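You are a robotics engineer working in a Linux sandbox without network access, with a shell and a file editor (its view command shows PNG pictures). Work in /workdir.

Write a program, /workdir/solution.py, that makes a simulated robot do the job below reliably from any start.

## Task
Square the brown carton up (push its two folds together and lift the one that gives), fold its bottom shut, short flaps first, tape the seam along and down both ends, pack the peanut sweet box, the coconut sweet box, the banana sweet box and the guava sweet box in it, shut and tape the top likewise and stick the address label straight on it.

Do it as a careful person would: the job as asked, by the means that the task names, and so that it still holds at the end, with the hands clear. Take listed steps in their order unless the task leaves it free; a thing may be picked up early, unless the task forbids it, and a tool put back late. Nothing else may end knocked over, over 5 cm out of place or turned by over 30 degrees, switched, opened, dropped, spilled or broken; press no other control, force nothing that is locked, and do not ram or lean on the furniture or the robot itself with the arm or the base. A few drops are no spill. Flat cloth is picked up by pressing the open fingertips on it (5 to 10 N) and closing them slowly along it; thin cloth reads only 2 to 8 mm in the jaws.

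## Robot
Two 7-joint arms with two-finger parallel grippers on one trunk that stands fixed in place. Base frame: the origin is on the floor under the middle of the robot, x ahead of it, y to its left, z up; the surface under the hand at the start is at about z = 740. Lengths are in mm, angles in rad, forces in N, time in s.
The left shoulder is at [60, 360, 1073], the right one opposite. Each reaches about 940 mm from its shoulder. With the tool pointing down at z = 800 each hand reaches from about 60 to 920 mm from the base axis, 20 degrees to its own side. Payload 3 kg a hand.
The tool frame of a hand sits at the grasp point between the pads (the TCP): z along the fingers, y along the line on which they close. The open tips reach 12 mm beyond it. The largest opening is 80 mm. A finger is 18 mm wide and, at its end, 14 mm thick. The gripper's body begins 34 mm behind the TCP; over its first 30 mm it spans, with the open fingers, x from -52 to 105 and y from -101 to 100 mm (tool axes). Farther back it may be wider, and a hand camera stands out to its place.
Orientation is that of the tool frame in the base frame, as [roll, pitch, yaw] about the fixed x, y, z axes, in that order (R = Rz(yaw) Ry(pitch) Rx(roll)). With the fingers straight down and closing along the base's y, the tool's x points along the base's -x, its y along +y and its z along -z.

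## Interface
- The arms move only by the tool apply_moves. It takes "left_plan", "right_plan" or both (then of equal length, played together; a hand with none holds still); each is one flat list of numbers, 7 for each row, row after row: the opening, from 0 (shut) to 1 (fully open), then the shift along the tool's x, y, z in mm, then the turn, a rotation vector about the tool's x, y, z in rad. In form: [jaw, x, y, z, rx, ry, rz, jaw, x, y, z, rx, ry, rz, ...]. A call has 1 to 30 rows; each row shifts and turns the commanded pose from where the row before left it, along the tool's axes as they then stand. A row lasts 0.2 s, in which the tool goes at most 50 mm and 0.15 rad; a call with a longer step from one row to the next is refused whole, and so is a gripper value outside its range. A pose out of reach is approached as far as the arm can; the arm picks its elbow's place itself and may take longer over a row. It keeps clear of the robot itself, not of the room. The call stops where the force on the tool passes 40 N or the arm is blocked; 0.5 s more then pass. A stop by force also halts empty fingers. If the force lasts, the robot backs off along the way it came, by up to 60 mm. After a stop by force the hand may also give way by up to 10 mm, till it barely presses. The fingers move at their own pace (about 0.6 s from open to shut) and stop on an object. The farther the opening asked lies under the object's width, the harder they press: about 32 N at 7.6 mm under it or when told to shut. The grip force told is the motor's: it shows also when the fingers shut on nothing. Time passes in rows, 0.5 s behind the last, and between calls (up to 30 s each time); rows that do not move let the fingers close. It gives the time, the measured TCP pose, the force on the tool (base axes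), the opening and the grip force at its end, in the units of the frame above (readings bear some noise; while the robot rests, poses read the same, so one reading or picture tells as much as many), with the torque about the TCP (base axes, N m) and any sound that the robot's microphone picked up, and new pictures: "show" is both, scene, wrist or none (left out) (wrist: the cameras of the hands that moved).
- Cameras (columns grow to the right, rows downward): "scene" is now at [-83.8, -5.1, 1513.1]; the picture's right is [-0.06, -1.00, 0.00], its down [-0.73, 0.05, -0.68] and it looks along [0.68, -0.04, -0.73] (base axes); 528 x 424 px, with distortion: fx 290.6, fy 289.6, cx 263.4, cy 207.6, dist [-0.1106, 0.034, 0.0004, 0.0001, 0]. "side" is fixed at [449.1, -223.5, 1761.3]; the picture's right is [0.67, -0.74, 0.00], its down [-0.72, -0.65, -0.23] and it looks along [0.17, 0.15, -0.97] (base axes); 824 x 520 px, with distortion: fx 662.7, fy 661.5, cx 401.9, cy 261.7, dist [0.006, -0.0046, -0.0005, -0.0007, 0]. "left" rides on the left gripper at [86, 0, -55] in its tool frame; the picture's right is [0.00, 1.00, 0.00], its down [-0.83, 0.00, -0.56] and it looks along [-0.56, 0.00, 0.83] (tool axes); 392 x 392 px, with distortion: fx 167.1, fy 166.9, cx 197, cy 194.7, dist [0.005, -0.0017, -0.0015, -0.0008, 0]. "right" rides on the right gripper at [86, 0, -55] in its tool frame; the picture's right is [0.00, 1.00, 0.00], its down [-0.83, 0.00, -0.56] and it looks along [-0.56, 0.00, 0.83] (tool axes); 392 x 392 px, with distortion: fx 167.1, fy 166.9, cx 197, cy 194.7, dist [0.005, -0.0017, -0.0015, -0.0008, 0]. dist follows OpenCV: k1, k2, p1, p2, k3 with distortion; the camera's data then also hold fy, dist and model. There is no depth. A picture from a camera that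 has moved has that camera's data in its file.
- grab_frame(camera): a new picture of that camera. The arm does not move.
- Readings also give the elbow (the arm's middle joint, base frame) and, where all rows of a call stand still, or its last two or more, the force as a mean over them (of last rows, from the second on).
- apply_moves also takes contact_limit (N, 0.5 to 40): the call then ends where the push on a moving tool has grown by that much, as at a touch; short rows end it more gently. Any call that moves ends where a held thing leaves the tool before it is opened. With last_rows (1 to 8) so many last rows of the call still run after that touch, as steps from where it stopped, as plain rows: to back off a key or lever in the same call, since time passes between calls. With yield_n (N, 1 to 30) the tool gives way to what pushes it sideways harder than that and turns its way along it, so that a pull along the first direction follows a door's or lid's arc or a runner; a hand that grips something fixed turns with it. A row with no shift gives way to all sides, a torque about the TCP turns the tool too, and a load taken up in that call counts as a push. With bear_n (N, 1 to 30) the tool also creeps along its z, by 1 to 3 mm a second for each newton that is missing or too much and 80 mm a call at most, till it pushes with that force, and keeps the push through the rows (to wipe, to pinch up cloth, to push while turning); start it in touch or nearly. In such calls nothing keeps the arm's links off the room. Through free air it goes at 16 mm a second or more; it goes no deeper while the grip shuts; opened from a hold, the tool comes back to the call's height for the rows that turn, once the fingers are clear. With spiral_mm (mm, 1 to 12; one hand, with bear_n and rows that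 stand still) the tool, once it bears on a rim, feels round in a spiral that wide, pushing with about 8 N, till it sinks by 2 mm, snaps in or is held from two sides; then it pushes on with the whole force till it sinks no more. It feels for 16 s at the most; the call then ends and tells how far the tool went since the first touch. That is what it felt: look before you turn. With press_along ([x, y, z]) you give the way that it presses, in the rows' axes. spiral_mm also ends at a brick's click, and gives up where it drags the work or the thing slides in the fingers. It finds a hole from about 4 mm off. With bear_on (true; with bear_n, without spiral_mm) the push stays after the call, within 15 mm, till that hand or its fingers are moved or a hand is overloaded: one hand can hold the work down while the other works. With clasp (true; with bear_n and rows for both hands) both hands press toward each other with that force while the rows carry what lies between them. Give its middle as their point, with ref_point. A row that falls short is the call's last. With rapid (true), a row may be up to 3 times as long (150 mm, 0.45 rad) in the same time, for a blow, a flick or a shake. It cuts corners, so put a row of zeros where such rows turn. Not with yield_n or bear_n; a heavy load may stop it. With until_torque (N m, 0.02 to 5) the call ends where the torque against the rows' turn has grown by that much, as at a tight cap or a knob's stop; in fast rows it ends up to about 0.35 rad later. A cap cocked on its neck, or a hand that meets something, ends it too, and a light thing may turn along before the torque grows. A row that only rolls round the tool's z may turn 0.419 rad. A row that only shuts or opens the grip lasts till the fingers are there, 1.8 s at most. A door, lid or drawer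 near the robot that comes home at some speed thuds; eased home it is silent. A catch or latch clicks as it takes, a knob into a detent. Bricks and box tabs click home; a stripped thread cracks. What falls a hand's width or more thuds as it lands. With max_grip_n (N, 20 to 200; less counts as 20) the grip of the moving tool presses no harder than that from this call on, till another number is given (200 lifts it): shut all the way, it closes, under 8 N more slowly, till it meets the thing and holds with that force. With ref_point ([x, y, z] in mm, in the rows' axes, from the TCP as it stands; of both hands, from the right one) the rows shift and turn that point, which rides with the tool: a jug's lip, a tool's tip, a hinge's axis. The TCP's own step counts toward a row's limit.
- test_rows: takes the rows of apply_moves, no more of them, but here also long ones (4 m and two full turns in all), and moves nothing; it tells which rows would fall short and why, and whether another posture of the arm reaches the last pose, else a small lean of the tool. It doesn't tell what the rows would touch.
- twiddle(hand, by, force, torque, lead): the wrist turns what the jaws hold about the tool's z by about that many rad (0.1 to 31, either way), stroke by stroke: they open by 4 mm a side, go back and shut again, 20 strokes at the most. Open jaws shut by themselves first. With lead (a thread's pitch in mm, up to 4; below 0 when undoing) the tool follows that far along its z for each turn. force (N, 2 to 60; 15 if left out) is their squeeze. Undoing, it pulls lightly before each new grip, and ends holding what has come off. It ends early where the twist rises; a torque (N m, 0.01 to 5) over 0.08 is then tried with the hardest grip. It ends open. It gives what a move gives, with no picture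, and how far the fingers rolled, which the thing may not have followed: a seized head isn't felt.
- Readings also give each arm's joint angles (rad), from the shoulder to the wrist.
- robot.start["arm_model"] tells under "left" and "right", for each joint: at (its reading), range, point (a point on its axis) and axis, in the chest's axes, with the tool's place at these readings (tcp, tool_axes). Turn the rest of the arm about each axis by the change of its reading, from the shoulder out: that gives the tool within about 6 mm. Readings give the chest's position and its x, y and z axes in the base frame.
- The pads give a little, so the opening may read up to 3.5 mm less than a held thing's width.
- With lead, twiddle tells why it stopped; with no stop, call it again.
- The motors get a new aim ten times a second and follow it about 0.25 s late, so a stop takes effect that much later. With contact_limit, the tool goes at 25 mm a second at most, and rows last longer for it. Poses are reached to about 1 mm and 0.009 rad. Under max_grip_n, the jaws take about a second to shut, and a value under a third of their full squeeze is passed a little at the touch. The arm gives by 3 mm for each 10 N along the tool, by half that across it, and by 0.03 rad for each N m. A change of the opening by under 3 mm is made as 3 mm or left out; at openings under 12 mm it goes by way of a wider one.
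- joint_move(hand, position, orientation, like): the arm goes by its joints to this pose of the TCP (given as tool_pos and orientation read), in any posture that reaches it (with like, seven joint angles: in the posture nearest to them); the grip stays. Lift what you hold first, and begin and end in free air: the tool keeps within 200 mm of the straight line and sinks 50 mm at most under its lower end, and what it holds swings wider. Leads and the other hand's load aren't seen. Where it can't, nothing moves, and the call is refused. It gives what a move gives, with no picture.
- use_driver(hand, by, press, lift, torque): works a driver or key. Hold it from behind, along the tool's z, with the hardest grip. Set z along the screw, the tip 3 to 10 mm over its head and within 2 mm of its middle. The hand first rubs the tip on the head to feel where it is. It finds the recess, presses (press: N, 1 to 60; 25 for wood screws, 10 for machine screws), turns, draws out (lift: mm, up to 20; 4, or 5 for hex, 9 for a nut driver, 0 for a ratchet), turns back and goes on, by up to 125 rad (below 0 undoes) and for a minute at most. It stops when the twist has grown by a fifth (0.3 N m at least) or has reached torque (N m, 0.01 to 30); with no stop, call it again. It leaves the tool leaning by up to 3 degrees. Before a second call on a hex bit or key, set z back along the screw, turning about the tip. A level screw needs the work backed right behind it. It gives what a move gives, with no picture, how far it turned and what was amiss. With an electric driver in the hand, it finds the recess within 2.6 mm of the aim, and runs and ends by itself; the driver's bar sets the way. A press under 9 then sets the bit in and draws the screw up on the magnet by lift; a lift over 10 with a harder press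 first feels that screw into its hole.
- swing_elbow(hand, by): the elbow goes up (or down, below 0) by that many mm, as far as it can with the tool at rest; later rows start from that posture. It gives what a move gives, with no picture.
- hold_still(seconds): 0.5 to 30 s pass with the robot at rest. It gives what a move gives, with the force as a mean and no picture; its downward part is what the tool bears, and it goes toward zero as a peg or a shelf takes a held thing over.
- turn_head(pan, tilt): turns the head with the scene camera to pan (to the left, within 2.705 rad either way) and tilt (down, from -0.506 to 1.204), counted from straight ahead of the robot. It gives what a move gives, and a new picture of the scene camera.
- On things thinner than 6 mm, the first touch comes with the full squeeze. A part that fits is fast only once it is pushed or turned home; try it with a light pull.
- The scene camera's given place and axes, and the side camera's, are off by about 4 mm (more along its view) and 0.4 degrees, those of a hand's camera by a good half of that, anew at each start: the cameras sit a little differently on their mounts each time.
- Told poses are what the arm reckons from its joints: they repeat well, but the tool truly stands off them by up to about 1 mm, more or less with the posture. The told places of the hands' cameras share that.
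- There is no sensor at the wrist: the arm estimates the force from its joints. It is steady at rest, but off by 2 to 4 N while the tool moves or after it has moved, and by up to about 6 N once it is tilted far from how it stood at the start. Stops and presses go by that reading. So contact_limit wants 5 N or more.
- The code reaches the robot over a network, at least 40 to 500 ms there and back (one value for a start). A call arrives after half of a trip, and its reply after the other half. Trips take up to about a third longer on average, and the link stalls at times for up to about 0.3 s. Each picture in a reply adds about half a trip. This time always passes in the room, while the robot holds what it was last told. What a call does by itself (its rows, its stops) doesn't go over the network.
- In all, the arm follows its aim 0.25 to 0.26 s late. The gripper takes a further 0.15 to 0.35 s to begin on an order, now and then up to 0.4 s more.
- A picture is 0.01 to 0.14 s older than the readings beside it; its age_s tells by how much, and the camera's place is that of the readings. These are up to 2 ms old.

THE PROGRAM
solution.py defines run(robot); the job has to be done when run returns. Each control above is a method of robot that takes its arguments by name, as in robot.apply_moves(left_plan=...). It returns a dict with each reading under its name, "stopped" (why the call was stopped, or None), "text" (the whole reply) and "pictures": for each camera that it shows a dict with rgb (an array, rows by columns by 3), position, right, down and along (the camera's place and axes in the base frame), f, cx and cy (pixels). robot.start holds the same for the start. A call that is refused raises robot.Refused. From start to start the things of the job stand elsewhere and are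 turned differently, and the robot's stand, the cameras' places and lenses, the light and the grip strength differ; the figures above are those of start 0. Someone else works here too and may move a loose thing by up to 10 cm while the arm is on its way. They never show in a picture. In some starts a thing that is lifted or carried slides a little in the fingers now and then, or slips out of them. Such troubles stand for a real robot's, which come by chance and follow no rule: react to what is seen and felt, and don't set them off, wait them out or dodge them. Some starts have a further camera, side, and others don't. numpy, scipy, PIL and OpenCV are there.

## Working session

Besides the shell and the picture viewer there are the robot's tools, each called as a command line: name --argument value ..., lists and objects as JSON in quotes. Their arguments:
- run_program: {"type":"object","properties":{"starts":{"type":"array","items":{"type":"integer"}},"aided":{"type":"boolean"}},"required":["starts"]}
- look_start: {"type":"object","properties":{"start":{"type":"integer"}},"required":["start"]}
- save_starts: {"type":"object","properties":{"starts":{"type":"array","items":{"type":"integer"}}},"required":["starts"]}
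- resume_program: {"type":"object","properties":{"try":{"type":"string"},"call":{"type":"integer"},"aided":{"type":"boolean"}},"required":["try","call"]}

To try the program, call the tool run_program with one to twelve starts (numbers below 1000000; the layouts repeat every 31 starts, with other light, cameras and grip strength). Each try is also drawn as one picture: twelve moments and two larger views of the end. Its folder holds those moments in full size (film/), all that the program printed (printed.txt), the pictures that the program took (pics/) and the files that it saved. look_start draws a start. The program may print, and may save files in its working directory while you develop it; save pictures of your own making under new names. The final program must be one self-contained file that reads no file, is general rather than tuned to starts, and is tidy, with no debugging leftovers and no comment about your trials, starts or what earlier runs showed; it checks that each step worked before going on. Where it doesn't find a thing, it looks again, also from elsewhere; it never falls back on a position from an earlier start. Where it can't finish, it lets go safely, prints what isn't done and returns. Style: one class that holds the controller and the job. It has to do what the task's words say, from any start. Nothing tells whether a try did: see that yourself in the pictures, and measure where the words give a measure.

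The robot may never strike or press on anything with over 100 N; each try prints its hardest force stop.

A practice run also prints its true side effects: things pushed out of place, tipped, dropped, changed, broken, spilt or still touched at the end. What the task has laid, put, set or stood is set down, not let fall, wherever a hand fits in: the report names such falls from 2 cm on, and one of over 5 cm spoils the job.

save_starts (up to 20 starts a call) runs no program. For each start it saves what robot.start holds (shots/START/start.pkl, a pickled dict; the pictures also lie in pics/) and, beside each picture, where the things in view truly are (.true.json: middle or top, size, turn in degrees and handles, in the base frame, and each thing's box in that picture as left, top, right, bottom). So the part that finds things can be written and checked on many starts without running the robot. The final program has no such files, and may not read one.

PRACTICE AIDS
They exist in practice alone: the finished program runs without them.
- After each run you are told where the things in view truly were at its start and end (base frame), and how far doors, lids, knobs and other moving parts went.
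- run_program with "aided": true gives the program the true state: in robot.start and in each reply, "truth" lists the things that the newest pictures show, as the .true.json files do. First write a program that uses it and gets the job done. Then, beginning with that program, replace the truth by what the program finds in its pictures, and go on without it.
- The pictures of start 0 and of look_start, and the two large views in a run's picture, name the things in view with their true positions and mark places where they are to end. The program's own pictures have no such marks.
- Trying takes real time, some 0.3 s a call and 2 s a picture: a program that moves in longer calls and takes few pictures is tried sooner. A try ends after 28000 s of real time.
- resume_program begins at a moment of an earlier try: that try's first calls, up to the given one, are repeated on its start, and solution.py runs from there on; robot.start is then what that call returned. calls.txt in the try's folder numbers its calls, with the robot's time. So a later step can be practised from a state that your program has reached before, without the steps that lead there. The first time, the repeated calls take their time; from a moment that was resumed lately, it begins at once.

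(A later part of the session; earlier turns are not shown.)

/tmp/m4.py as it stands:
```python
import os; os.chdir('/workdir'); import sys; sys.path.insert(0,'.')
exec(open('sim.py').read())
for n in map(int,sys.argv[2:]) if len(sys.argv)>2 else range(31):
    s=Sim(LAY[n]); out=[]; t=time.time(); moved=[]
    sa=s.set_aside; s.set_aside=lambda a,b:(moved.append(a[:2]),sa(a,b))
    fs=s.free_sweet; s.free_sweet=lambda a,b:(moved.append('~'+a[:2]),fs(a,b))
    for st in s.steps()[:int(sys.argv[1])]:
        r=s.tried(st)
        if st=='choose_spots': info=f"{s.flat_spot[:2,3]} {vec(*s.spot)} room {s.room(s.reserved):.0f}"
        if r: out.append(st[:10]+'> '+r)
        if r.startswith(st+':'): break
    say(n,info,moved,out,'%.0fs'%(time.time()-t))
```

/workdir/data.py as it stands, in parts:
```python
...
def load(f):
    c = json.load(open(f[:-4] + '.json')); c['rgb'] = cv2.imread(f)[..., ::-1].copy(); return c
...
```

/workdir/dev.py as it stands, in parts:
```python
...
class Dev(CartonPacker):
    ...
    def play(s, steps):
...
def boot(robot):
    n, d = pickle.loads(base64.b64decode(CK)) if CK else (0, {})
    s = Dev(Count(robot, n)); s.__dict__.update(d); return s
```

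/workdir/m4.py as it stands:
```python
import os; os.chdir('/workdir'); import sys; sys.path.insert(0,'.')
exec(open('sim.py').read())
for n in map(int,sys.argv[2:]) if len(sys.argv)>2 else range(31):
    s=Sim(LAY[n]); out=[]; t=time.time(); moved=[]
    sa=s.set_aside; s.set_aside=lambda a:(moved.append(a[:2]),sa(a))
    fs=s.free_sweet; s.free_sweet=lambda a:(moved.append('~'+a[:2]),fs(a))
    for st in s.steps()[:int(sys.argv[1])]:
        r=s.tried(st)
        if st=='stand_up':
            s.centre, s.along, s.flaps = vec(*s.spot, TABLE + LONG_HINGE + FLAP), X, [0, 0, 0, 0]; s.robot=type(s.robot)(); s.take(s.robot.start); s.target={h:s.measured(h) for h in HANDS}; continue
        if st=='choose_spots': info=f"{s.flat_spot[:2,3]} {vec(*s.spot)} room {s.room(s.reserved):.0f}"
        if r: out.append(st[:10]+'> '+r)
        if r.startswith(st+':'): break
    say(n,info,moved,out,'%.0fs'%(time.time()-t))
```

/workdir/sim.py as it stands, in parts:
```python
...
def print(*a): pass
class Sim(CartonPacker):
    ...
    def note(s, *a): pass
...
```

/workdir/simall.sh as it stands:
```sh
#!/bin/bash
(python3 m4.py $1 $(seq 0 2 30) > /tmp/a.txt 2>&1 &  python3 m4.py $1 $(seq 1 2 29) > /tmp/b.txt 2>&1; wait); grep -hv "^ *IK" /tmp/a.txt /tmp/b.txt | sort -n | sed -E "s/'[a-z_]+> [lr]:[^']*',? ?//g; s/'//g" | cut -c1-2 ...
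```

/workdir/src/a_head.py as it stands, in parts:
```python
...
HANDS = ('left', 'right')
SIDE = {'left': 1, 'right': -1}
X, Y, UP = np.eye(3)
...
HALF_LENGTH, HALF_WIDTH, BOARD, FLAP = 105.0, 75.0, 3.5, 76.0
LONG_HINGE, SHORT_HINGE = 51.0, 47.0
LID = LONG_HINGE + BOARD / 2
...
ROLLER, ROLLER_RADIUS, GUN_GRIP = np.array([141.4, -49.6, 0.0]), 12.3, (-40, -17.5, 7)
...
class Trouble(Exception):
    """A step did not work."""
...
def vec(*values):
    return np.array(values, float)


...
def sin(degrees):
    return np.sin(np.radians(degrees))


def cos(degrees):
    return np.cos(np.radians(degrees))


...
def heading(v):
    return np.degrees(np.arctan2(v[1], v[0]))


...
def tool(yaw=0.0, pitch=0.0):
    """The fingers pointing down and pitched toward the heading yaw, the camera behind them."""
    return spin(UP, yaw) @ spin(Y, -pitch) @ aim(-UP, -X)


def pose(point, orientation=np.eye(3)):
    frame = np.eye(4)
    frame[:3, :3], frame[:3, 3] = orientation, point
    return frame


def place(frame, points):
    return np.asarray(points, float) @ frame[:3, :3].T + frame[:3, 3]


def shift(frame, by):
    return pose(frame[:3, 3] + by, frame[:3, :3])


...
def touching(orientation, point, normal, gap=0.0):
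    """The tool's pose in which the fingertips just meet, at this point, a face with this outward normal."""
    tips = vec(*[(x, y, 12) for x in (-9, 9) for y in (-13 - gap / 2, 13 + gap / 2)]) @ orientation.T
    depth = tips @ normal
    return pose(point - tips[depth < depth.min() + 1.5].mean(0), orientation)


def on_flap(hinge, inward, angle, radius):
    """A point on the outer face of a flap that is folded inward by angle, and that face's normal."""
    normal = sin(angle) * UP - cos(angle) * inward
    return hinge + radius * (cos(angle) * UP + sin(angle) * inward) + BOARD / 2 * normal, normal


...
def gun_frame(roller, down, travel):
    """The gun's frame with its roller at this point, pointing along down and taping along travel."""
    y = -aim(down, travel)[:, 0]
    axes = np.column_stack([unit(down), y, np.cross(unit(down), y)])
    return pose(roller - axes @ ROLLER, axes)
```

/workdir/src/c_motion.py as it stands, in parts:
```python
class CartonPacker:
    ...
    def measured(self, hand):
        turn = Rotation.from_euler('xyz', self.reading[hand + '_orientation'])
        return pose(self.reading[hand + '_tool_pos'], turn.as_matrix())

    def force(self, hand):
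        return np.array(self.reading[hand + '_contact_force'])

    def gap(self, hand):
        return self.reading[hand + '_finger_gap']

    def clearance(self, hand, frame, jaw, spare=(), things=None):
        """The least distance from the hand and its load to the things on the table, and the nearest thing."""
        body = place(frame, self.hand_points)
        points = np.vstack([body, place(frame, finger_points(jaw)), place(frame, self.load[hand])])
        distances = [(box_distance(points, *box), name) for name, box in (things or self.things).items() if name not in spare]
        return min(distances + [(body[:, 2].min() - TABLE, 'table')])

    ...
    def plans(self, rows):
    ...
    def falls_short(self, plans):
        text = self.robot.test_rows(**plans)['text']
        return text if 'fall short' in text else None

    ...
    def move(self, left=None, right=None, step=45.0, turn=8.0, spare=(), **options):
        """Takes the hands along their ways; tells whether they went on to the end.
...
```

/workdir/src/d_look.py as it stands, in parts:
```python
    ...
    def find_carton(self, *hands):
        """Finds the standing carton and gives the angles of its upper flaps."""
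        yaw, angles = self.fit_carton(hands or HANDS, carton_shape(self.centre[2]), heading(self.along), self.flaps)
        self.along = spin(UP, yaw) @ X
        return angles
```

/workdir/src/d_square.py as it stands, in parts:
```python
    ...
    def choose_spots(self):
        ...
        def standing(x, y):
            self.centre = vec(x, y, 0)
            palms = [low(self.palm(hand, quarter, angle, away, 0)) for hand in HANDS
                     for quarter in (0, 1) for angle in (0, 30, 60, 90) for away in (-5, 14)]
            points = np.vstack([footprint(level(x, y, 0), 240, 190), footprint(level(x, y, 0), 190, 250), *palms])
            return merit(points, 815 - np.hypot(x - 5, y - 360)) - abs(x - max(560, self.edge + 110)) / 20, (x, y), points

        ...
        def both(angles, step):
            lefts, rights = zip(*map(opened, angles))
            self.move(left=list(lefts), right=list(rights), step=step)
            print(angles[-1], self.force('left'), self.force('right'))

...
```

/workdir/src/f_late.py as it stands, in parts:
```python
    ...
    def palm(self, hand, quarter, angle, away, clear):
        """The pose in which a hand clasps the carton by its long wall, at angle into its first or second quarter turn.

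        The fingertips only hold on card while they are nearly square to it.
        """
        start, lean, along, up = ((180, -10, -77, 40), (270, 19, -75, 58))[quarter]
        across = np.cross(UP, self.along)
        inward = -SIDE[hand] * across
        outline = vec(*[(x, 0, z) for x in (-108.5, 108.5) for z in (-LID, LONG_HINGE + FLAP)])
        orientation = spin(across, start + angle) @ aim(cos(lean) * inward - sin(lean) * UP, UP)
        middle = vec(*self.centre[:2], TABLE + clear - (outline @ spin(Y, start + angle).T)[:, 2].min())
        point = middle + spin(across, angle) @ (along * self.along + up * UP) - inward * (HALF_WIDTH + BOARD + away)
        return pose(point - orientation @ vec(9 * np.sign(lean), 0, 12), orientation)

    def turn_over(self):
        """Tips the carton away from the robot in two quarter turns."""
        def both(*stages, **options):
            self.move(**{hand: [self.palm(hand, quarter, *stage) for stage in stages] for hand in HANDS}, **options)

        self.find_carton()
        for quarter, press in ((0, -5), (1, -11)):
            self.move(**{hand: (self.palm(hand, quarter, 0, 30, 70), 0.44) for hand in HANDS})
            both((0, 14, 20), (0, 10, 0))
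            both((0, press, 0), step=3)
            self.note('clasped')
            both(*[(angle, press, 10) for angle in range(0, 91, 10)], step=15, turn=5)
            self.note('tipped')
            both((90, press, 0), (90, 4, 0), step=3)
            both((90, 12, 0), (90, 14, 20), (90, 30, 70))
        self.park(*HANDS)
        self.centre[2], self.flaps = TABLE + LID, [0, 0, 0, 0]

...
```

```bash
cd /workdir
for n in 1 5 22 6; do echo == $n; grep -E "SLIP|dab|slide|gun True|gun False|gun up|gun down|clasped|tipped" runs/087_start$n/out.txt | cut -c1-210| sed -E 's/ k[tB]=.* Fl/ Fl/; s/x=\[.*th=/th=/'; done; python3 -c "
from PIL import Image
im=Image.open('runs/087_start1/film.png'); print(im.size); im.crop((0,im.height-560,im.width,im.height)).resize((im.width*2//3,373)).save('v/m.png')"
```

```text
== 1
  see gun True 0.64 [ 704.35 -657.08] 9.8 
  see gun True 0.90 [ 716.32 -666.66] 9.7 err [ 2.32 -0.66] -0.3
  see gun True 0.92 [ 715.46 -665.82] 9.9 
  see gun False 0.68 [ 715.46 -665.82] 9.9 err [1.46 0.18] -0.1
  gun up centre [ 0.3 -0.1  0. ] handle [-93.8 -17.9  -1.2] droop -0.8 [ 3.7  0.9 -4.5]
  gun down centre [-1.4  0.1 -0.4] handle [-95.  -18.   -0.7] droop -0.2 [ 1.4  1.  -1.9]
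 #321 t=449 clasped: c=[ 570. -192.  866.] th=89.8 Fl[-2.7 13.1  1.7] Fr[ 4.  -8.9 -1. ] 
 #324 t=454 tipped: c=[ 570. -190.  859.] th=89.8 Fl[-0.7 10.4  1.7] Fr[ 3.2 -7.6  0.2] 
 #335 t=463 clasped: c=[ 571. -191.  849.] th=89.8 Fl[-2.9 15.1  3.2] Fr[  1.4 -11.4   1.5] 
 #338 t=467 tipped: c=[ 583. -190.  792.] th=89.8 Fl[-1.6  9.3  2.5] Fr[ 2.  -6.6  1. ] 
SLIP pack_sweet ('coconut', -1, 747.0) stopped in row 9 (left hand): the held thing left the tool; the commanded pose is now the measured one
  see gun True 0.92 [ 716.17 -666.6 ] 9.8 err [ 1.17 -0.6 ] -0.2
  see gun False 0.68 [ 716.17 -666.6 ] 9.8 err [ 1.17 -0.6 ] -0.2
  gun up centre [-0.1 -0.5  0.3] handle [-93.1 -17.4  -0.5] droop -0.5 [ 3.   1.3 -3.7]
  gun down centre [-1.5 -0.3 -0.4] handle [-95.7 -17.9  -0.8] droop -0.2 [2.7 2.  0.6]
dab [-2.   1.7 10.4]
dab [-1.6  3.  10.9]
dab [-2.4  2.3 11.3]
dab [-2.2  0.9 10.2]
dab [-2.3  0.4 10. ]
== 5
  see gun True 0.76 [ 707.62 -667.01] 30.0 
  see gun True 0.95 [ 703.53 -669.81] 30.2 err [ 0.53 -2.81] 0.2
  see gun True 0.94 [ 703.29 -666.14] 30.3 
  see gun False 0.67 [ 703.29 -666.14] 30.3 err [0.29 0.86] 0.3
  gun up centre [-0.1 -0.3  0.3] handle [-93.1 -17.5  -0.4] droop -0.4 [-4.8 -2.3 -6.3]
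  gun down centre [-0.5 -0.5 -0.7] handle [-93.9 -17.9  -0.7] droop -0.1 [ 1.2  0.9 -3.2]
 #309 t=480 clasped: c=[ 533. -243.  866.] th=89.8 Fl[-2.9  8.9  2.3] Fr[ -4.4 -13.4  -0.5] 
 #312 t=486 tipped: c=[ 533. -242.  856.] th=89.8 Fl[0.5 6.9 0.2] Fr[-4.2 -9.6 -0.2] 
 #323 t=496 clasped: c=[ 533. -244.  848.] th=89.8 Fl[-3.1 11.8  2.9] Fr[ -5.8 -12.4   1.6] 
 #326 t=502 tipped: c=[ 532. -243.  792.] th=89.9 Fl[-0.2  3.9  1.7] Fr[ -2.7 -11.    1.7] 
  see gun True 0.94 [ 700.53 -666.99] 30.2 
  see gun False 0.66 [ 700.53 -666.99] 30.2 err [0.53 1.01] 0.2
  gun up centre [-0.1  0.  -0.8] handle [-94.1 -17.8  -1.8] droop -0.6 [-5.9 -1.9 -4.6]
  gun down centre [-0.1 -0.4 -2.1] handle [-93.5 -17.8  -1.8] droop 0.2 [-0.4  0.7 -2.4]
dab [-2.1  2.2  6.4]
dab [-2.4  3.6  8.3]
dab [-2.6  4.   9.4]
dab [-2.7  2.   9.6]
dab [-2.4  2.9  8.3]
== 22
  see gun True 0.76 [ 616.03 -569.23] 10.2 err [ 2.03 -3.23] 0.2
  see gun True 0.91 [ 615.23 -565.99] 10.5 err [1.23 0.01] 0.5
slide [-20.09 -61.82   0.  ] 11.0
  see gun True 0.91 [ 614.31 -567.36] 10.3 
  see gun False 0.68 [ 614.31 -567.36] 10.3 err [ 0.31 -1.36] 0.3
  gun up centre [0.1 0.2 0.4] handle [-92.9 -17.8  -0.6] droop -0.7 [-1. -1. -5.]
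  gun down centre [0.5 0.3 0.2] handle [-93.1 -17.5   0.1] droop -0.1 [ 0.5  0.8 -4.1]
 #312 t=433 clasped: c=[ 559. -190.  866.] th=89.7 Fl[ 1.  11.4  0.4] Fr[ -0.9 -12.1  -0.2] 
 #315 t=438 tipped: c=[ 560. -190.  858.] th=89.7 Fl[ 1.7  9.7 -1.3] Fr[ -0.4 -10.7  -1.7] 
 #326 t=448 clasped: c=[ 560. -189.  848.] th=89.7 Fl[ 1.8 14.3 -0.2] Fr[ -3.3 -15.5   1.6] 
 #329 t=453 tipped: c=[ 577. -188.  792.] th=89.6 Fl[3.  6.8 0.9] Fr[-1.5 -7.3 -0.4] 
  see gun True 0.92 [ 615.14 -568.19] 10.6 
  see gun False 0.69 [ 615.14 -568.19] 10.6 err [ 1.14 -1.19] 0.6
  gun up centre [ 0.7 -0.6  0.4] handle [-93.3 -17.8  -0.3] droop -0.4 [-1.7 -0.3 -6.4]
  gun down centre [ 0.6 -0.   0.1] handle [-92.2 -17.4  -0.2] droop -0.2 [-0.5  0.2 -3.6]
dab [-3.   3.1 10.3]
dab [-1.9  3.5  9.3]
dab [-4.   3.6 11.1]
dab [-3.2  2.9 11. ]
dab [ 1.   1.7 10. ]
== 6
  see gun True 0.66 [ 785.8  -549.22] -13.9 
  see gun True 0.98 [ 786.99 -544.84] -14.0 err [ 3.99 -2.84] -0.0
  see gun True 0.94 [ 784.96 -542.2 ] -14.1 
  see gun False 0.32 [ 784.96 -542.2 ] -14.1 err [ 1.96 -0.2 ] -0.1
  gun up centre [-0.1 -0.2  0. ] handle [-93.2 -18.   -0.5] droop -0.3 [-5.6  3.2 -8.4]
  gun down centre [ 0.2 -0.6 -0.2] handle [-93.6 -17.4  -0.4] droop -0.1 [-3.3  2.1  2.1]
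 #355 t=594 clasped: c=[ 635. -114.  866.] th=89.8 Fl[-1.9 11.8  0.2] Fr[-3.  -8.8 -2.4] snap
 #358 t=600 tipped: c=[ 636. -114.  856.] th=89.8 Fl[ 0.  10.3  0.1] Fr[-5.8 -6.4 -4.3] 
 #369 t=613 clasped: c=[ 636. -113.  849.] th=89.8 Fl[-0.1 13.2 -0.4] Fr[ -3.6 -10.2   0.1] 
 #372 t=618 tipped: c=[ 666. -113.  792.] th=89.6 Fl[-0.3  7.7  1.3] Fr[-3.6 -4.8  0.2] 
(1280, 1000)
```

View /workdir/v/m.png

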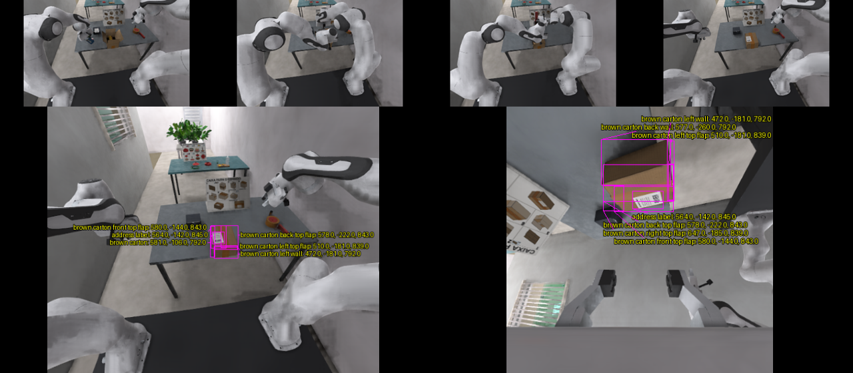

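```bash
cd /workdir; python3 - <<'E'
def sub(p, a, b, n=1):
    s=open(p).read(); assert s.count(a)>=1, (p,a); open(p,'w').write(s.replace(a,b) if n==0 else s.replace(a,b,n))
sub('src/f_late.py',"(270, 19, -75, 58)","(270, 15, -67, 56)")
sub('src/f_late.py',"(1, -11)","(1, -8)")
sub('src/f_late.py',"""            both((90, press, 0), (90, 4, 0), step=3)
            both((90, 12, 0), (90, 14, 20), (90, 30, 70))
""","""            room = min(self.clearance(hand, self.palm(hand, quarter, 90, away, 0), 0.44)[0] for hand in HANDS for away in (press, 12))
            rest = np.clip(8 - room, 0, 10)
            both((90, press, rest), (90, 4, rest), step=3)
            both((90, 12, rest), (90, 14, 25), (90, 30, 70))
""")
sub('src/d_square.py',"self.palm(hand, quarter, angle, away, 0)","self.palm(hand, quarter, angle, away, 8 * (angle > 0))")
E
cat > exp/g2.py <<'E'

def run(robot):
    s = boot(robot)
    s.find_carton()
    s.move(right=pose(s.centre + (60, -200, 250), tool(90)))
    for c in [(685,-60),(673,-60),(663,-104),(635,-120),(615,-135),(565,-195),(546,-240),(520,-180),(500,-275)]:
        centre = vec(*c, s.centre[2]); out = []
        for off, ll, rl in [(0,25,20),(20,25,20),(30,25,20),(20,35,20),(20,25,12),(20,25,28)]:
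            outward = {'left': -X, 'right': X}
            def push(hand, angle, back=0):
                hinge = centre + (HALF_LENGTH + BOARD / 2) * outward[hand] + SHORT_HINGE * UP + SIDE[hand] * off * np.interp(angle, [30, 75], [0, 1]) * Y
                point, normal = on_flap(hinge, -outward[hand], angle, np.interp(angle, [0, 55, 85], [62, 55, 42]))
                lean = ll if hand == 'left' else np.interp(angle, [0, 20, 80], [2, 8, rl])
                return touching(tool(heading(-outward[hand]), lean), point + back * normal, normal)
            aside = -130 * Y + 50 * UP
            ways = {h: [shift(push(h, 0, 20), 90 * UP if h == 'left' else aside), push(h, 0, 20)] + [push(h, a) for a in range(0, 106, 15)] for h in HANDS}
            ways['left'].insert(0, s.target['left']); ways['right'].insert(0, pose(centre + (60, -200, 250), tool(90)))
            rows = {h: [(f, 0) for f in w] for h, w in ways.items()}
            t = s.falls_short(s.plans(rows))
            import re
            out.append('ok' if not t else '|'.join(m[0][0] + m[1].replace(', ', ',') + ':' + m[2][:24] + ':' + m[3] for m in re.findall(r'(left|right) hand would fall short: row ([\d, ]+) \(row \d+: ([^;]*); short by ([\d.]+)', t)))
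        print(c, out)
    print('DONE')
E
./mk exp/g2.py 087_start6 fold_short_flaps2; grep -n "snap" runs/087_start6/out.txt | cut -c1-150; grep -A12 "gun up" runs/087_start6/out.txt | cut -c1-170
```

```text
try 087_start6 call 539 ['539 880.1 s joint_move\n']
113: #355 t=594 clasped: c=[ 635. -114.  866.] x=[-1.    0.01  0.  ] z=[-0. -0. -1.] th=89.8 kB=90 kt=1 fB=90 ft=1 lB=90 rB=90 rt=-0 Fl[-1.9 11.8  0.2
  gun up centre [-0.1 -0.2  0. ] handle [-93.2 -18.   -0.5] droop -0.3 [-5.6  3.2 -8.4]
(133.5, -48, 0) [133.2  -0.3 -49.7] [-5.7  2.3 -8. ] 21.9 []
(111.5, -44, 0) [116.7  -1.3 -46. ] [ 1.1  3.5 -9.1] 22.2 ['rip']
(111.5, 3, 0) [114.7  -1.1   1.5] [-3.2  1.9 -8.9] 22.5 ['rip', 'rip']
(106.5, 12, 0) [106.8  -0.3  11.4] [-1.9  1.2 -5.6] 22.2 ['rip']
(45, 7.5, 0) [44.1  1.7 11.6] [-1.8  2.   5.8] 21.9 ['rip', 'rip']
(-108.5, 6, -45) [-109.5   -1.1    4.4] [-4.1  3.2 -5.1] 23.1 ['rip', 'rip', 'rip', 'rip', 'rip', 'rip', 'rip', 'rip']
(-119.5, -1, -50) [-119.9   -1.    -2.5] [-4.1  2.6 -7.6] 22.2 []
(-112.5, -16, -50) [-116.    -1.2  -19.6] [-8.9  2.5 -6. ] 22.2 []
(-112.5, -48, -50) [-115.4   -0.9  -52. ] [-8.2  2.4 -7.4] 22.2 []
(-133.5, -48, -50) [-134.    -0.9  -49.5] [-3.8  2.5 -8.7] 22.2 []
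 #328 t=551 off: c=[ 633. -118.  866.] x=[-1.    0.01 -0.  ] z=[ 0.  0. -1.] th=89.8 kB=90 fB=90 ft=1 lB=90 rB=90 Fl[-0.7 -0.9 -0.1] Fr[-6.3  2.6 -9.4] 
  gun down centre [ 0.2 -0.6 -0.2] handle [-93.6 -17.4  -0.4] droop -0.1 [-3.3  2.1  2.1]
```

```bash
cd /workdir; sed -n '/^32[0-9] /,/^35[0-9] /p' runs/087_start6/log.txt | awk '{print $1,$2,$(NF-1),$NF}' | grep -E "snap|rip" ; awk '$1>=322 && $1<=350' runs/087_start6/log.txt | sed -E 's/ q\[[^]]*\]//g; s/l \[.*\| r/r/' | uniq -f2 | cut -c1-140; ls runs/087_start6/pics | grep png | sed -n '75,110p' | tr '\n' ' '; grep -E "^3(2[6-9]|4[0-9]|5[0-5]) " runs/087_start6/calls.txt | tr '\n' ';'
```

```text
333 t=561.4 0.653] snap
323 t=545.3 r [401.8, -118.5, 1009.3] F[-8.2, 2.4, -7.4] g22.2  
325 t=547.5 r [381.1, -118.5, 1010.2] F[-3.8, 2.5, -8.7] g22.2  
327 t=550.8 r [462.3, -117.4, 1179.5] F[-6.3, 2.6, -9.4] g22.2  
328 t=None l None FNone gNone qNone | r None FNone gNone qNone  
330 t=555.4 r [462.0, -117.3, 1179.2] F[-5.4, 1.7, -8.8] g22.2  
331 t=557.8 r [461.9, -117.4, 1179.3] F[-5.6, 2.4, -8.0] g22.2  
333 t=561.4 r [633.5, -427.7, 960.4] F[-6.5, 3.3, -7.6] g21.9 snap 
335 t=568.7 r [709.6, -493.3, 825.7] F[-1.0, 1.0, -4.6] g21.9  
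337 t=571.9 r [742.5, -550.8, 776.3] F[-3.3, 2.1, 2.1] g21.9  
338 t=None l None FNone gNone qNone | r None FNone gNone qNone  
340 t=575.5 r [742.1, -550.6, 776.3] F[-2.0, 0.1, -0.1] g48.0  
342 t=578.0 r [742.8, -550.5, 833.7] F[-0.1, 0.4, -0.7] g48.0  
344 t=582.2 r [429.7, -460.1, 1058.5] F[-0.6, 0.1, -0.1] g48.0  
346 t=585.9 r [562.3, -304.8, 1138.6] F[-1.4, 0.4, -0.6] g48.0  
347 t=None l None FNone gNone qNone | r None FNone gNone qNone  
350 t=590.4 r [556.3, -234.8, 968.1] F[-4.2, 2.9, -3.1] g35.1  
462_left.png 469_left.png 472_left.png 475_left.png 484_right.png 492_side.png 493_left.png 500_left.png 503_left.png 506_left.png 509_left.png 527_left.png 530_left.png 539_right.png 547_side.png 548_left.png 555_left.png 558_left.png 561_left.png 570_right.png 578_side.png 579_left.png 586_left.png 592_left.png 593_right.png 602_side.png 606_side.png 326 547.9 s test_rows;327 550.8 s apply_moves;328 551.2 s grab_frame;329 551.8 s test_rows;340 575.5 s apply_moves;341 575.9 s test_rows;342 578.0 s apply_moves;343 578.4 s test_rows;344 582.2 s apply_moves;345 582.6 s test_rows;346 585.9 s apply_moves;347 586.3 s grab_frame;348 586.9 s grab_frame;349 587.9 s test_rows;350 590.4 s apply_moves;351 590.8 s test_rows;352 592.3 s apply_moves;353 592.7 s test_rows;354 594.5 s apply_moves;355 594.9 s grab_frame;
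```

resume_program --try "087_start6" --call 539 --aided true

```text
start 6: the program ran to its end; ended at 904 s after 60 calls; force stops 0; side effects: coconut sweet box was let fall 3 cm into its place; picture: runs/088_start6/film.png
truly, at the start (base frame, mm): peanut sweet box middle [636.0, 150.0, 759.0], turned 90.0 degrees; brown carton inside top [718.0, -132.0, 818.0], turned -108.0 degrees; coconut sweet box middle [626.0, 294.0, 757.0], turned 125.0 degrees; banana sweet box middle [717.0, 56.0, 755.0], turned -163.0 degrees; guava sweet box middle [863.0, 96.0, 758.0], turned 143.0 degrees; address label middle [778.0, 274.0, 815.0], turned -83.0 degrees; brown carton back bottom flap middle [629.0, -261.0, 751.0], turned to 0.0 degrees (shut 90.0, open 0.0); brown carton back wall middle [714.0, -288.0, 751.0], turned to 178.0 degrees (shut 90.0, open 0.0); brown carton front bottom flap middle [676.0, -118.0, 742.0], turned to 0.0 degrees (shut 90.0, open 0.0); brown carton left bottom flap middle [690.0, -91.0, 748.0], turned to 0.0 degrees (shut 90.0, open 0.0); label feeder middle [810.0, 278.0, 777.0], turned -83.0 degrees; brown carton back top flap middle [798.0, -316.0, 751.0], turned to 0.0 degrees (shut 90.0, open 0.0); brown carton left wall middle [770.0, -117.0, 748.0], turned to 2.0 degrees (shut 90.0, open 0.0); brown carton front top flap middle [845.0, -174.0, 742.0], turned to 0.0 degrees (shut 90.0, open 0.0); brown carton left top flap middle [851.0, -144.0, 748.0], turned to 0.0 degrees (shut 90.0, open 0.0)
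truly, at the end (base frame, mm): brown carton middle [661.0, -27.0, 792.0], turned 1.0 degrees; peanut sweet box middle [719.0, -98.0, 766.0], turned -178.0 degrees; brown carton inside top [662.0, -104.0, 748.0], turned 1.0 degrees; coconut sweet box middle [612.0, -102.0, 764.0], turned 1.0 degrees; banana sweet box middle [719.0, -98.0, 800.0], turned -179.0 degrees; guava sweet box middle [615.0, -100.0, 799.0], turned 0.0 degrees; address label middle [778.0, 274.0, 815.0], turned -83.0 degrees; brown carton back top flap middle [663.0, -207.0, 871.0], turned to -42.7 degrees (shut 90.0, open 0.0); brown carton right top flap middle [770.0, -103.0, 877.0], turned to -1.5 degrees (shut 90.0, open 0.0); brown carton back wall middle [663.0, -181.0, 792.0], turned to 90.1 degrees (shut 90.0, open 0.0); brown carton front top flap middle [661.0, 0.0, 869.0], turned to -46.6 degrees (shut 90.0, open 0.0); brown carton left top flap middle [555.0, -105.0, 877.0], turned to 0.3 degrees (shut 90.0, open 0.0); brown carton right wall middle [769.0, -103.0, 792.0], turned to 89.9 degrees (shut 90.0, open 0.0); brown carton back bottom flap middle [662.0, -143.0, 742.0], turned to 90.0 degrees (shut 90.0, open 0.0); brown carton right bottom flap middle [731.0, -104.0, 745.0], turned to 89.7 degrees (shut 90.0, open 0.0); brown carton left wall middle [555.0, -105.0, 792.0], turned to 89.9 degrees (shut 90.0, open 0.0)
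truly, parts that move: brown carton back bottom flap turns from 90 (shut) to 0 (open) degrees: 0 at the start, -77.1 to 90.3 on the way, 90 at the end; brown carton back wall turns from 90 (shut) to 0 (open) degrees: 178 at the start, 45 to 178 on the way, 90.1 at the end; brown carton front bottom flap turns from 90 (shut) to 0 (open) degrees: 0 at the start, -75.6 to 90.3 on the way, 90 at the end; brown carton left bottom flap turns from 90 (shut) to 0 (open) degrees: 0 at the start, 0 to 103.5 on the way, 89.7 at the end; brown carton back top flap turns from 90 (shut) to 0 (open) degrees: 0 at the start, -76 to 12.3 on the way, -42.7 at the end; brown carton left wall turns from 90 (shut) to 0 (open) degrees: 2 at the start, 2 to 135 on the way, 89.9 at the end; brown carton front top flap turns from 90 (shut) to 0 (open) degrees: 0 at the start, -84 to 11.5 on the way, -46.6 at the end; brown carton left top flap turns from 90 (shut) to 0 (open) degrees: 0 at the start, 0 to 0.3 on the way, 0.3 at the end
DONE
```

```bash
cd /workdir; cat runs/088_start6/out.txt | cut -c1-400; cat > pic.py <<'E'
"""pic.py run call [call..]: picture files taken by these calls"""
import sys,glob,json,re
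def at(run, call):
    d=glob.glob('/workdir/runs/'+run)[0]
    t=float([l.split()[1] for l in open(d+'/calls.txt') if l.split() and l.split()[0]==str(call)][0])
    lines=[l.split() for l in open(d+'/calls.txt') if l.split() and l.split()[0].isdigit()]
    k=sum(1 for l in lines if int(l[0])<=call and l[3] in('grab_frame','turn_head'))
    fs=[f for f in sorted(glob.glob(d+'/pics/*.png')) if not f.split('/')[-1].startswith('000')]
    return fs[k-1]
if __name__=='__main__': print(*[at(sys.argv[1],int(c)) for c in sys.argv[2:]])
E
python3 pic.py 087_start6 328 338 347 348 355; cat $(python3 pic.py 087_start6 347 | sed s/png/json/) | head -c 400
```

```text
  #543 carton 0.91 [ 663.84 -100.9   792.75] yaw -0.0 [-45. -43.   8.   2.] | err [1.87 3.09 0.49] -0.6 th=90 kB=90 kt=-43 fB=90 ft=-47 lB=90 lt=0 rt=-2
(685, -60) ['l6,7:the arm would meet the o:8.0|r3,5,6,7,8,9,10,11:the arm is stretched:70.0', 'l5,6:the arm would meet the o:3.0|r3,5,6,8,9,10,11:the arm is stretched:70.0', 'l6:the arm would meet the o:8.0|r3,5,6:the arm is stretched:70.0', 'r3,5,6,8,9,11:the arm is stretched:70.0', 'r3,5:the arm is stretched:70.0', 'l6:the arm would meet the o:14.0|r3,5,6,7,8,9,10,11:the arm is stretched:70.0']
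(673, -60) ['r3:the arm is stretched:29.0', 'r3:the arm is stretched:29.0', 'r3:the arm is stretched:29.0', 'r3:the arm is stretched:29.0', 'r3:the arm is stretched:29.0', 'r3,7,8,9,10,11:the arm is stretched:29.0']
(663, -104) ['ok', 'ok', 'ok', 'ok', 'ok', 'ok']
(635, -120) ['ok', 'ok', 'ok', 'ok', 'ok', 'ok']
(615, -135) ['ok', 'ok', 'ok', 'ok', 'ok', 'ok']
(565, -195) ['ok', 'ok', 'ok', 'ok', 'ok', 'ok']
(546, -240) ['ok', 'ok', 'ok', 'ok', 'ok', 'ok']
(520, -180) ['ok', 'ok', 'ok', 'ok', 'ok', 'ok']
(500, -275) ['ok', 'ok', 'ok', 'ok', 'ok', 'ok']
DONE
/workdir/runs/087_start6/pics/369_side.png /workdir/runs/087_start6/pics/380_right.png /workdir/runs/087_start6/pics/389_left.png /workdir/runs/087_start6/pics/390_right.png /workdir/runs/087_start6/pics/398_side.png
{"position": [527.0, 179.9, 1139.0], "right": [0.9405, 0.3397, 0.003], "down": [0.1232, -0.3491, 0.929], "along": [0.3166, -0.8733, -0.3703], "f": 167.1, "cx": 197.0, "cy": 194.7, "fy": 166.9, "dist": [0.005, -0.0017, -0.0015, -0.0008, 0], "model": "radial", "age_s": 0.112}
```

```bash
cd /workdir; python3 - <<'E'
from PIL import Image
d='runs/087_start6/pics/'
a=Image.open(d+'389_left.png').crop((110,30,290,210)).resize((450,450),Image.LANCZOS); b=Image.open(d+'390_right.png').crop((110,30,290,210)).resize((450,450),Image.LANCZOS)
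import glob; print(sorted(glob.glob('runs/087_start6/film/*')))
M=Image.new('RGB',(900,450)); M.paste(a,(0,0)); M.paste(b,(450,0)); M.save('v/m.png')
E
```

```text
['runs/087_start6/film/00_0s.png', 'runs/087_start6/film/01_15s.png', 'runs/087_start6/film/02_64s.png', 'runs/087_start6/film/03_102s.png', 'runs/087_start6/film/04_149s.png', 'runs/087_start6/film/05_218s.png', 'runs/087_start6/film/06_302s.png', 'runs/087_start6/film/07_473s.png', 'runs/087_start6/film/08_558s.png', 'runs/087_start6/film/09_653s.png', 'runs/087_start6/film/10_812s.png', 'runs/087_start6/film/11_915s.png']
```

View /workdir/v/m.png

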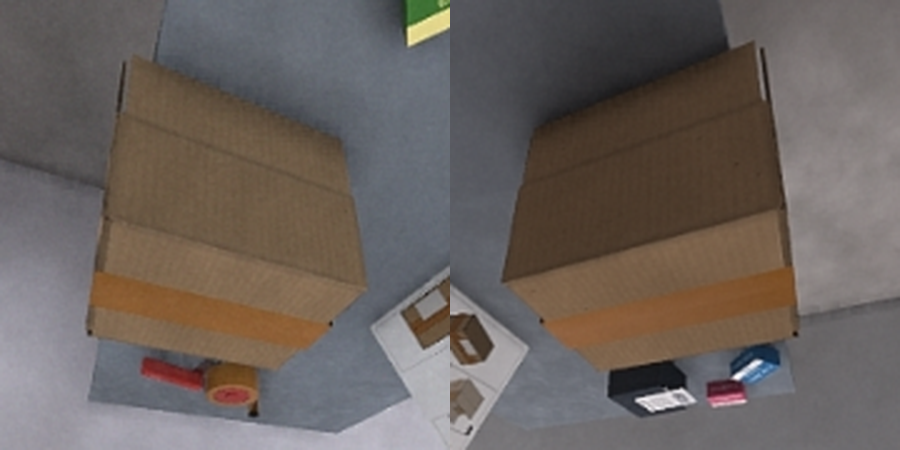

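```bash
cd /workdir; python3 - <<'E'
from PIL import Image
import pic, json, numpy as np
ims=[]
for run,call,c in (('087_start6',358,(636,-114,960)),('087_start1',324,(570,-190,960)),('087_start22',315,(560,-190,960))):
    f=pic.at(run,call); j=json.load(open(f.replace('png','json'))); d=np.array(c)-j['position']; z=d@j['along']; u=j['cx']+j['f']*(d@j['right'])/z; v=j['cy']+j['f']*(d@j['down'])/z
    print(f); r=j['f']*150/z; ims.append(Image.open(f).crop((int(u-r),int(v-r),int(u+r),int(v+r))).resize((300,300),Image.LANCZOS))
ims.append(Image.open('runs/087_start6/film/08_558s.png').crop((200,100,400,300)).resize((300,300),Image.LANCZOS))
M=Image.new('RGB',(1200,300)); [M.paste(i,(300*k,0)) for k,i in enumerate(ims)]; M.save('v/m.png')
E
```

```text
/workdir/runs/087_start6/pics/401_side.png
/workdir/runs/087_start1/pics/363_side.png
/workdir/runs/087_start22/pics/354_side.png
```

View /workdir/v/m.png

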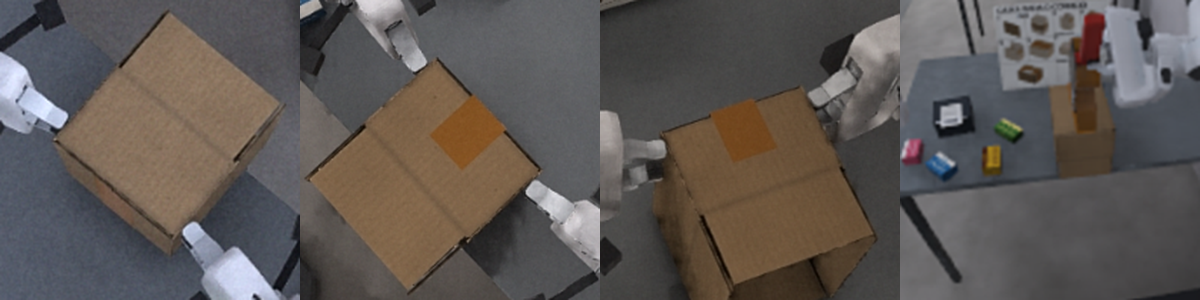

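```bash
cd /workdir
for r in 087_start6 087_start1 087_start5 087_start22 085_start24 085_start9; do echo == $r; grep -E "^STEP tape|carton 0|^\(|off:|feel" runs/$r/out.txt | awk '/STEP tape/{p=1;next} /off:/{if(p)print substr($0,1,50);p=0} p' | grep -vE "^\((133|106|111.5, -44)" | sed -E "s/'rip',? ?/r/g; s/ th=.*//; s/\[[-0-9. ]*\] \| err/err/" | awk '/feel/{f=$0;next} {if(f){print f;f=""} print}' | cut -c1-100; done
```

```text
== 087_start6
  #260 carton 0.89 [ 633.12 -116.    867.  ] yaw -0.3 err [0.42 1.   0.8 ] 0.7
  #274 carton 0.75 [ 632.42 -110.39  867.  ] yaw 0.2 err [-0.36  7.17  0.82] 0.8
  feel -3.0 -1.6738232262388237 8.799999999999999
(111.5, 3, 0) [114.7  -1.1   1.5] [-3.2  1.9 -8.9] 22.5 [rr]
(45, 7.5, 0) [44.1  1.7 11.6] [-1.8  2.   5.8] 21.9 [rr]
(-108.5, 6, -45) [-109.5   -1.1    4.4] [-4.1  3.2 -5.1] 23.1 [rrrrrrrr]
(-119.5, -1, -50) [-119.9   -1.    -2.5] [-4.1  2.6 -7.6] 22.2 []
(-112.5, -16, -50) [-116.    -1.2  -19.6] [-8.9  2.5 -6. ] 22.2 []
(-112.5, -48, -50) [-115.4   -0.9  -52. ] [-8.2  2.4 -7.4] 22.2 []
(-133.5, -48, -50) [-134.    -0.9  -49.5] [-3.8  2.5 -8.7] 22.2 []
 #328 t=551 off: c=[ 633. -118.  866.] x=[-1.    0
== 087_start1
  #226 carton 0.89 [ 569.6  -194.87  867.  ] yaw -1.7 err [ 1.1  -1.87  0.8 ] -0.1
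  #240 carton 0.75 [ 566.95 -188.33  867.  ] yaw -0.0 err [-1.03  5.7   0.83] 1.5
  feel -3.0 -0.71582403200523 8.2
(111.5, 3, 0) [115.2  -0.7   4.4] [ 5.2  0.5 -0.1] 22.2 [rr]
(45, 7.5, 0) [45.9  0.7 11.5] [ 3.1 -0.1  4.5] 22.1 [rr]
(-108.5, 6, -45) [-109.9   -0.6    4.7] [ 1.6  0.5 -1.8] 21.9 [rrrrrrrr]
(-119.5, -1, -50) [-119.8   -1.    -1.8] [ 4.4  0.7 -3.3] 22.1 []
(-112.5, -16, -50) [-115.9   -1.1  -17.5] [-0.7  0.7 -4.1] 22.1 [r]
(-112.5, -48, -50) [-115.2   -1.   -50. ] [-1.7  1.9 -2.5] 22.1 [r]
(-133.5, -48, -50) [-132.7   -0.8  -46.9] [ 3.7  1.2 -4.2] 22.1 []
 #294 t=414 off: c=[ 569. -193.  866.] x=[-1.    0
  #576 carton 0.89 [ 580.51 -183.77  792.75] yaw -1.5 err [ 1.99 -0.55  0.49] -0.2
  #589 carton 0.62 [ 577.28 -179.5   792.75] yaw 0.0 err [-1.29  3.51  0.55] 1.5
  feel -3.0 -0.29814989605074516 6.7
(111.5, 3, 0) [115.8  -1.5   3.5] [ 4.3  0.6 -1. ] 22.2 [rr]
(45, 7.5, 0) [47.1  1.5 11.6] [5.3 1.3 6. ] 22.1 [rr]
(-108.5, 6, -45) [-110.3   -0.1    4.8] [ 0.5  1.8 -0.9] 22.1 [rrrrrrrr]
(-119.5, -1, -50) [-119.6   -1.4   -2.2] [ 2.3  0.7 -3.6] 22.1 []
(-112.5, -16, -50) [-115.9   -0.7  -18.5] [-1.8  1.4 -2.7] 22.1 [r]
(-112.5, -48, -50) [-115.6   -0.3  -50.3] [-0.7  2.5 -3.8] 22.1 [rr]
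(-133.5, -48, -50) [-132.5   -1.2  -48. ] [ 3.7  2.3 -4.9] 22.1 []
 #643 t=860 off: c=[ 579. -183.  792.] x=[ 1.   -0
== 087_start5
  #216 carton 0.92 [ 532.22 -241.67  867.  ] yaw -1.1 err [ 1.22 -0.48  0.8 ] 0.2
  #230 carton 0.73 [ 529.96 -238.31  867.  ] yaw 0.3 err [-0.58  3.55  0.82] 1.4
  feel 0.0 0.7741073291408611 5.4
(111.5, 3, 0) [114.1  -0.5   4.1] [-0.2 -3.  -2.8] 22.4 [rr]
(45, 7.5, 0) [45.1  0.9 11.7] [-4.3 -2.4  5.1] 22.0 [rr]
(-108.5, 6, -45) [-108.6   -1.7    8.2] [-6.2 -1.4  0.7] 22.4 [rrrrrrrr]
(-119.5, -1, -50) [-121.5   -1.9   -0.5] [-4.  -2.7 -5.5] 22.0 []
(-112.5, -16, -50) [-117.4   -1.4  -17.5] [-9.3 -2.6 -5.5] 22.0 [r]
(-112.5, -48, -50) [-116.7   -1.2  -48.8] [-10.7  -0.4  -4.9] 22.1 [r]
(-133.5, -48, -50) [-134.1   -1.7  -46.8] [-3.6 -0.8 -6.5] 22.1 []
 #282 t=439 off: c=[ 532. -242.  866.] x=[-1.    0
  #520 carton 0.93 [ 528.07 -236.59  792.75] yaw -1.3 err [ 1.1  -0.06  0.52] 0.2
  #533 carton 0.63 [ 525.29 -234.9   792.75] yaw -0.6 err [-1.65  1.66  0.47] 0.9
  feel -3.0 1.5088379047342642 8.1
(111.5, 3, 0) [112.9  -2.8   4.6] [-1.8 -0.1 -2.4] 22.4 [rr]
(45, 7.5, 0) [43.9  0.3 11.9] [-3.7 -0.9  3.9] 22.0 [rr]
(-108.5, 6, -45) [-111.5   -1.     5.3] [-6.  -1.2 -3.2] 22.0 [rrrrrrrr]
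(-119.5, -1, -50) [-120.1    0.2    0.9] [-4.8 -1.9 -4.9] 22.0 []
(-112.5, -16, -50) [-117.5    0.5  -17.2] [-9.1 -1.6 -2.7] 22.1 [r]
(-112.5, -48, -50) [-117.1    0.1  -48.4] [-8.6 -1.9 -4.5] 22.1 [r]
(-133.5, -48, -50) [-134.4   -0.7  -45.9] [-5.1 -2.8 -4.3] 22.1 []
 #587 t=898 off: c=[ 527. -237.  792.] x=[ 1.   -0
== 087_start22
  #218 carton 0.89 [ 558.4  -188.76  867.  ] yaw -1.4 err [1.9  2.43 0.8 ] -0.3
  #232 carton 0.76 [ 554.72 -186.15  867.  ] yaw 1.3 err [-1.46  5.79  0.83] 2.3
  feel -3.0 -0.36288753611393076 8.8
(111.5, 3, 0) [115.3   1.5   2.6] [ 2.2 -0.2 -2.6] 22.2 [r]
(45, 7.5, 0) [45.2  1.2 11.6] [ 1.2 -0.4  7. ] 21.8 [rr]
(-108.5, 6, -45) [-107.6   -3.2    6.6] [-0.4 -0.2  0.2] 22.6 [rrrrrrrr]
(-119.5, -1, -50) [-120.2   -3.5   -1.9] [-2.3 -0.1 -5.2] 22.2 []
(-112.5, -16, -50) [-117.4   -3.4  -19.9] [-5.5  0.  -5. ] 22.2 [r]
(-112.5, -48, -50) [-116.7   -3.   -51.1] [-5.6  0.7 -3.8] 22.2 [r]
(-133.5, -48, -50) [-134.2   -4.4  -48.1] [-1.5  0.3 -4.9] 22.2 []
 #286 t=400 off: c=[ 557. -192.  866.] x=[-1.    0
  #522 carton 0.91 [ 574.7  -182.25  792.75] yaw -0.2 err [ 2.01 -0.25  0.55] -0.2
  #535 carton 0.62 [ 571.76 -177.73  792.75] yaw 1.2 err [-0.78  4.27  0.46] 1.2
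  feel -3.0 -0.9757859899204959 7.7
(111.5, 3, 0) [115.4   0.3   2.8] [ 1.2 -0.5 -3. ] 22.2 [r]
(45, 7.5, 0) [45.3  2.  11.6] [-0.1  0.2  6.9] 21.8 [rr]
(-108.5, 6, -45) [-107.2   -3.8    7.4] [-2.5 -0.4  0.4] 22.6 [rrrrrrrr]
(-119.5, -1, -50) [-120.8   -3.8   -2.1] [-1.6 -0.5 -3.9] 22.2 []
(-112.5, -16, -50) [-118.    -3.4  -19.8] [-6.   0.4 -3.8] 22.2 [r]
(-112.5, -48, -50) [-117.7   -2.4  -50.8] [-5.8  0.3 -3.7] 22.2 [r'snap', r]
(-133.5, -48, -50) [-134.6   -4.2  -48.2] [-1.4 -0.8 -4.8] 22.2 []
 #589 t=800 off: c=[ 573. -182.  792.] x=[ 1. -0. 
== 085_start24
  #224 carton 0.89 [ 523.11 -165.86  867.  ] yaw 0.7 err [ 1.91 -1.86  0.8 ] 0.6
  #238 carton 0.74 [ 522.53 -161.53  867.  ] yaw 1.1 err [1.55 3.5  0.83] 1.0
  feel -3.0 -0.6328991446002874 9.2
(111.5, 3, 0) [113.6   3.6   3.2] [ 3.2 -3.4 -1.8] 22.1 [rr]
(45, 7.5, 0) [44.2  3.8 10.9] [ 3.1 -3.2  9.3] 22.1 [rr]
(-108.5, 6, -45) [-106.3   -1.2    8. ] [ 2.1 -3.3  1.7] 22.4 [rrrrrrrr]
(-119.5, -1, -50) [-120.5   -2.    -2.6] [ 0.9 -3.7 -2.6] 22.1 []
(-112.5, -16, -50) [-118.2   -0.6  -20.5] [-5.9 -2.  -2.5] 22.1 [r]
(-112.5, -48, -50) [-117.7   -0.6  -51.2] [-5.5 -3.1 -1.7] 22.1 [r]
(-133.5, -48, -50) [-132.7   -1.3  -48.6] [ 0.9 -2.6 -4.3] 22.1 []
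 #291 t=508 off: c=[ 522. -165.  866.] x=[-1.   -0
== 085_start9
  #165 carton 0.88 [ 642.25 -108.85  867.  ] yaw 0.1 err [ 1.75 -2.85  0.8 ] 0.2
  #179 carton 0.72 [ 640.95 -104.16  867.  ] yaw 1.0 err [0.71 2.62 0.83] 0.6
  feel 0.0 2.520225264222063 8.1
(111.5, 3, 0) [113.6   1.8   3.4] [ 4.  -3.1 -2.4] 22.1 [r]
(45, 7.5, 0) [45.1  3.5 11.1] [ 1.6 -1.4  4.6] 22.0 [rr]
(-108.5, 6, -45) [-107.3   -0.9    7.3] [ 1.3 -1.2 -1. ] 22.3 [rrrrrrrr]
(-119.5, -1, -50) [-119.4   -1.9   -1.3] [ 1.9 -2.4 -5.5] 22.0 []
(-112.5, -16, -50) [-117.1   -1.   -18.8] [-3.   0.1 -3.5] 22.1 [r]
(-112.5, -48, -50) [-116.3   -1.1  -50.6] [-1.8 -1.3 -4.5] 22.1 [r]
(-133.5, -48, -50) [-134.    -1.5  -47.4] [ 0.8 -1.9 -7. ] 22.1 []
 #242 t=440 off: c=[ 642. -106.  866.] x=[-1.   -0
```

```bash
cd /workdir; cat > exp/g3.py <<'E'

def _run_tape(self):
    across, end = np.cross(UP, self.along), HALF_LENGTH + BOARD
    def at(along, up, tilt):
        roller = self.centre + along * self.along + (LID + up) * UP
        down, travel = -sin(tilt) * self.along - cos(tilt) * UP, sin(tilt) * UP - cos(tilt) * self.along
        return gun_frame(roller, down, travel) @ self.in_gun
    def go(*stages, step=5):
        self.move(right=[at(*stage) for stage in stages], step=step)
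        print(self.robot.n, stages[-1], np.round(place(self.measured('right') @ np.linalg.inv(self.in_gun), ROLLER) - self.centre - LID * UP, 1), self.force('right'), self.reading['right_wrist_torque'], self.gap('right'), self.reading['right_grip_force'], self.force('left'), self.heard[self.told:]); self.told = len(self.heard)
    go((end + 35, 50, 0), (end + 25, -48, 0), step=30)
    go((end + 14, -48, 0), (end + 3, -44, 0), step=3)
    self.gun_note('far')
    go((end + 3, 3, 0))
    go((end + 2, 10, 0), (end - 2, 12, 0), step=3)
    go((end - 12, 9.5, 0), (end - 22, 7.5, 0), (45, 7.5, 0))
    side = touching(tool(heading(-across), 30), self.centre + 58 * across + LID * UP, UP, 80)
    lifted = shift(self.target['left'], 40 * UP)
    self.move(left=[lifted, shift(lifted, 120 * across), (shift(side, 40 * across + 40 * UP), 1.0), shift(side, 8 * UP)])
    self.move(left=shift(side, -9 * UP), step=3)
    go((-30, 7, -15), (-end, 6, -45))
    self.gun_note('corner')
    go((-end - 10, 5, -48), (-end - 11, -1, -50), step=3)
    self.gun_note('past')
    go((-end - 7, -9, -50), (-end - 4, -16, -50), step=3)
    self.gun_note('wall')
    for over in (4, 2.5, 1, -0.5, -2, -4, -6):
        go((-end - over, -16, -50), step=3)
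        go((-end - over, -44, -50))
        self.gun_note('wall'); self.note('')
    go((-end - 25, -48, -50))
    self.gun_note('free')
    raise Trouble('end')
Dev.run_tape = _run_tape
def run(robot):
    s = boot(robot); s.play(['tape'])
E
./mk exp/g3.py 087_start6 tape
```

```text
try 087_start6 call 256 ['256 434.4 s apply_moves\n']
```

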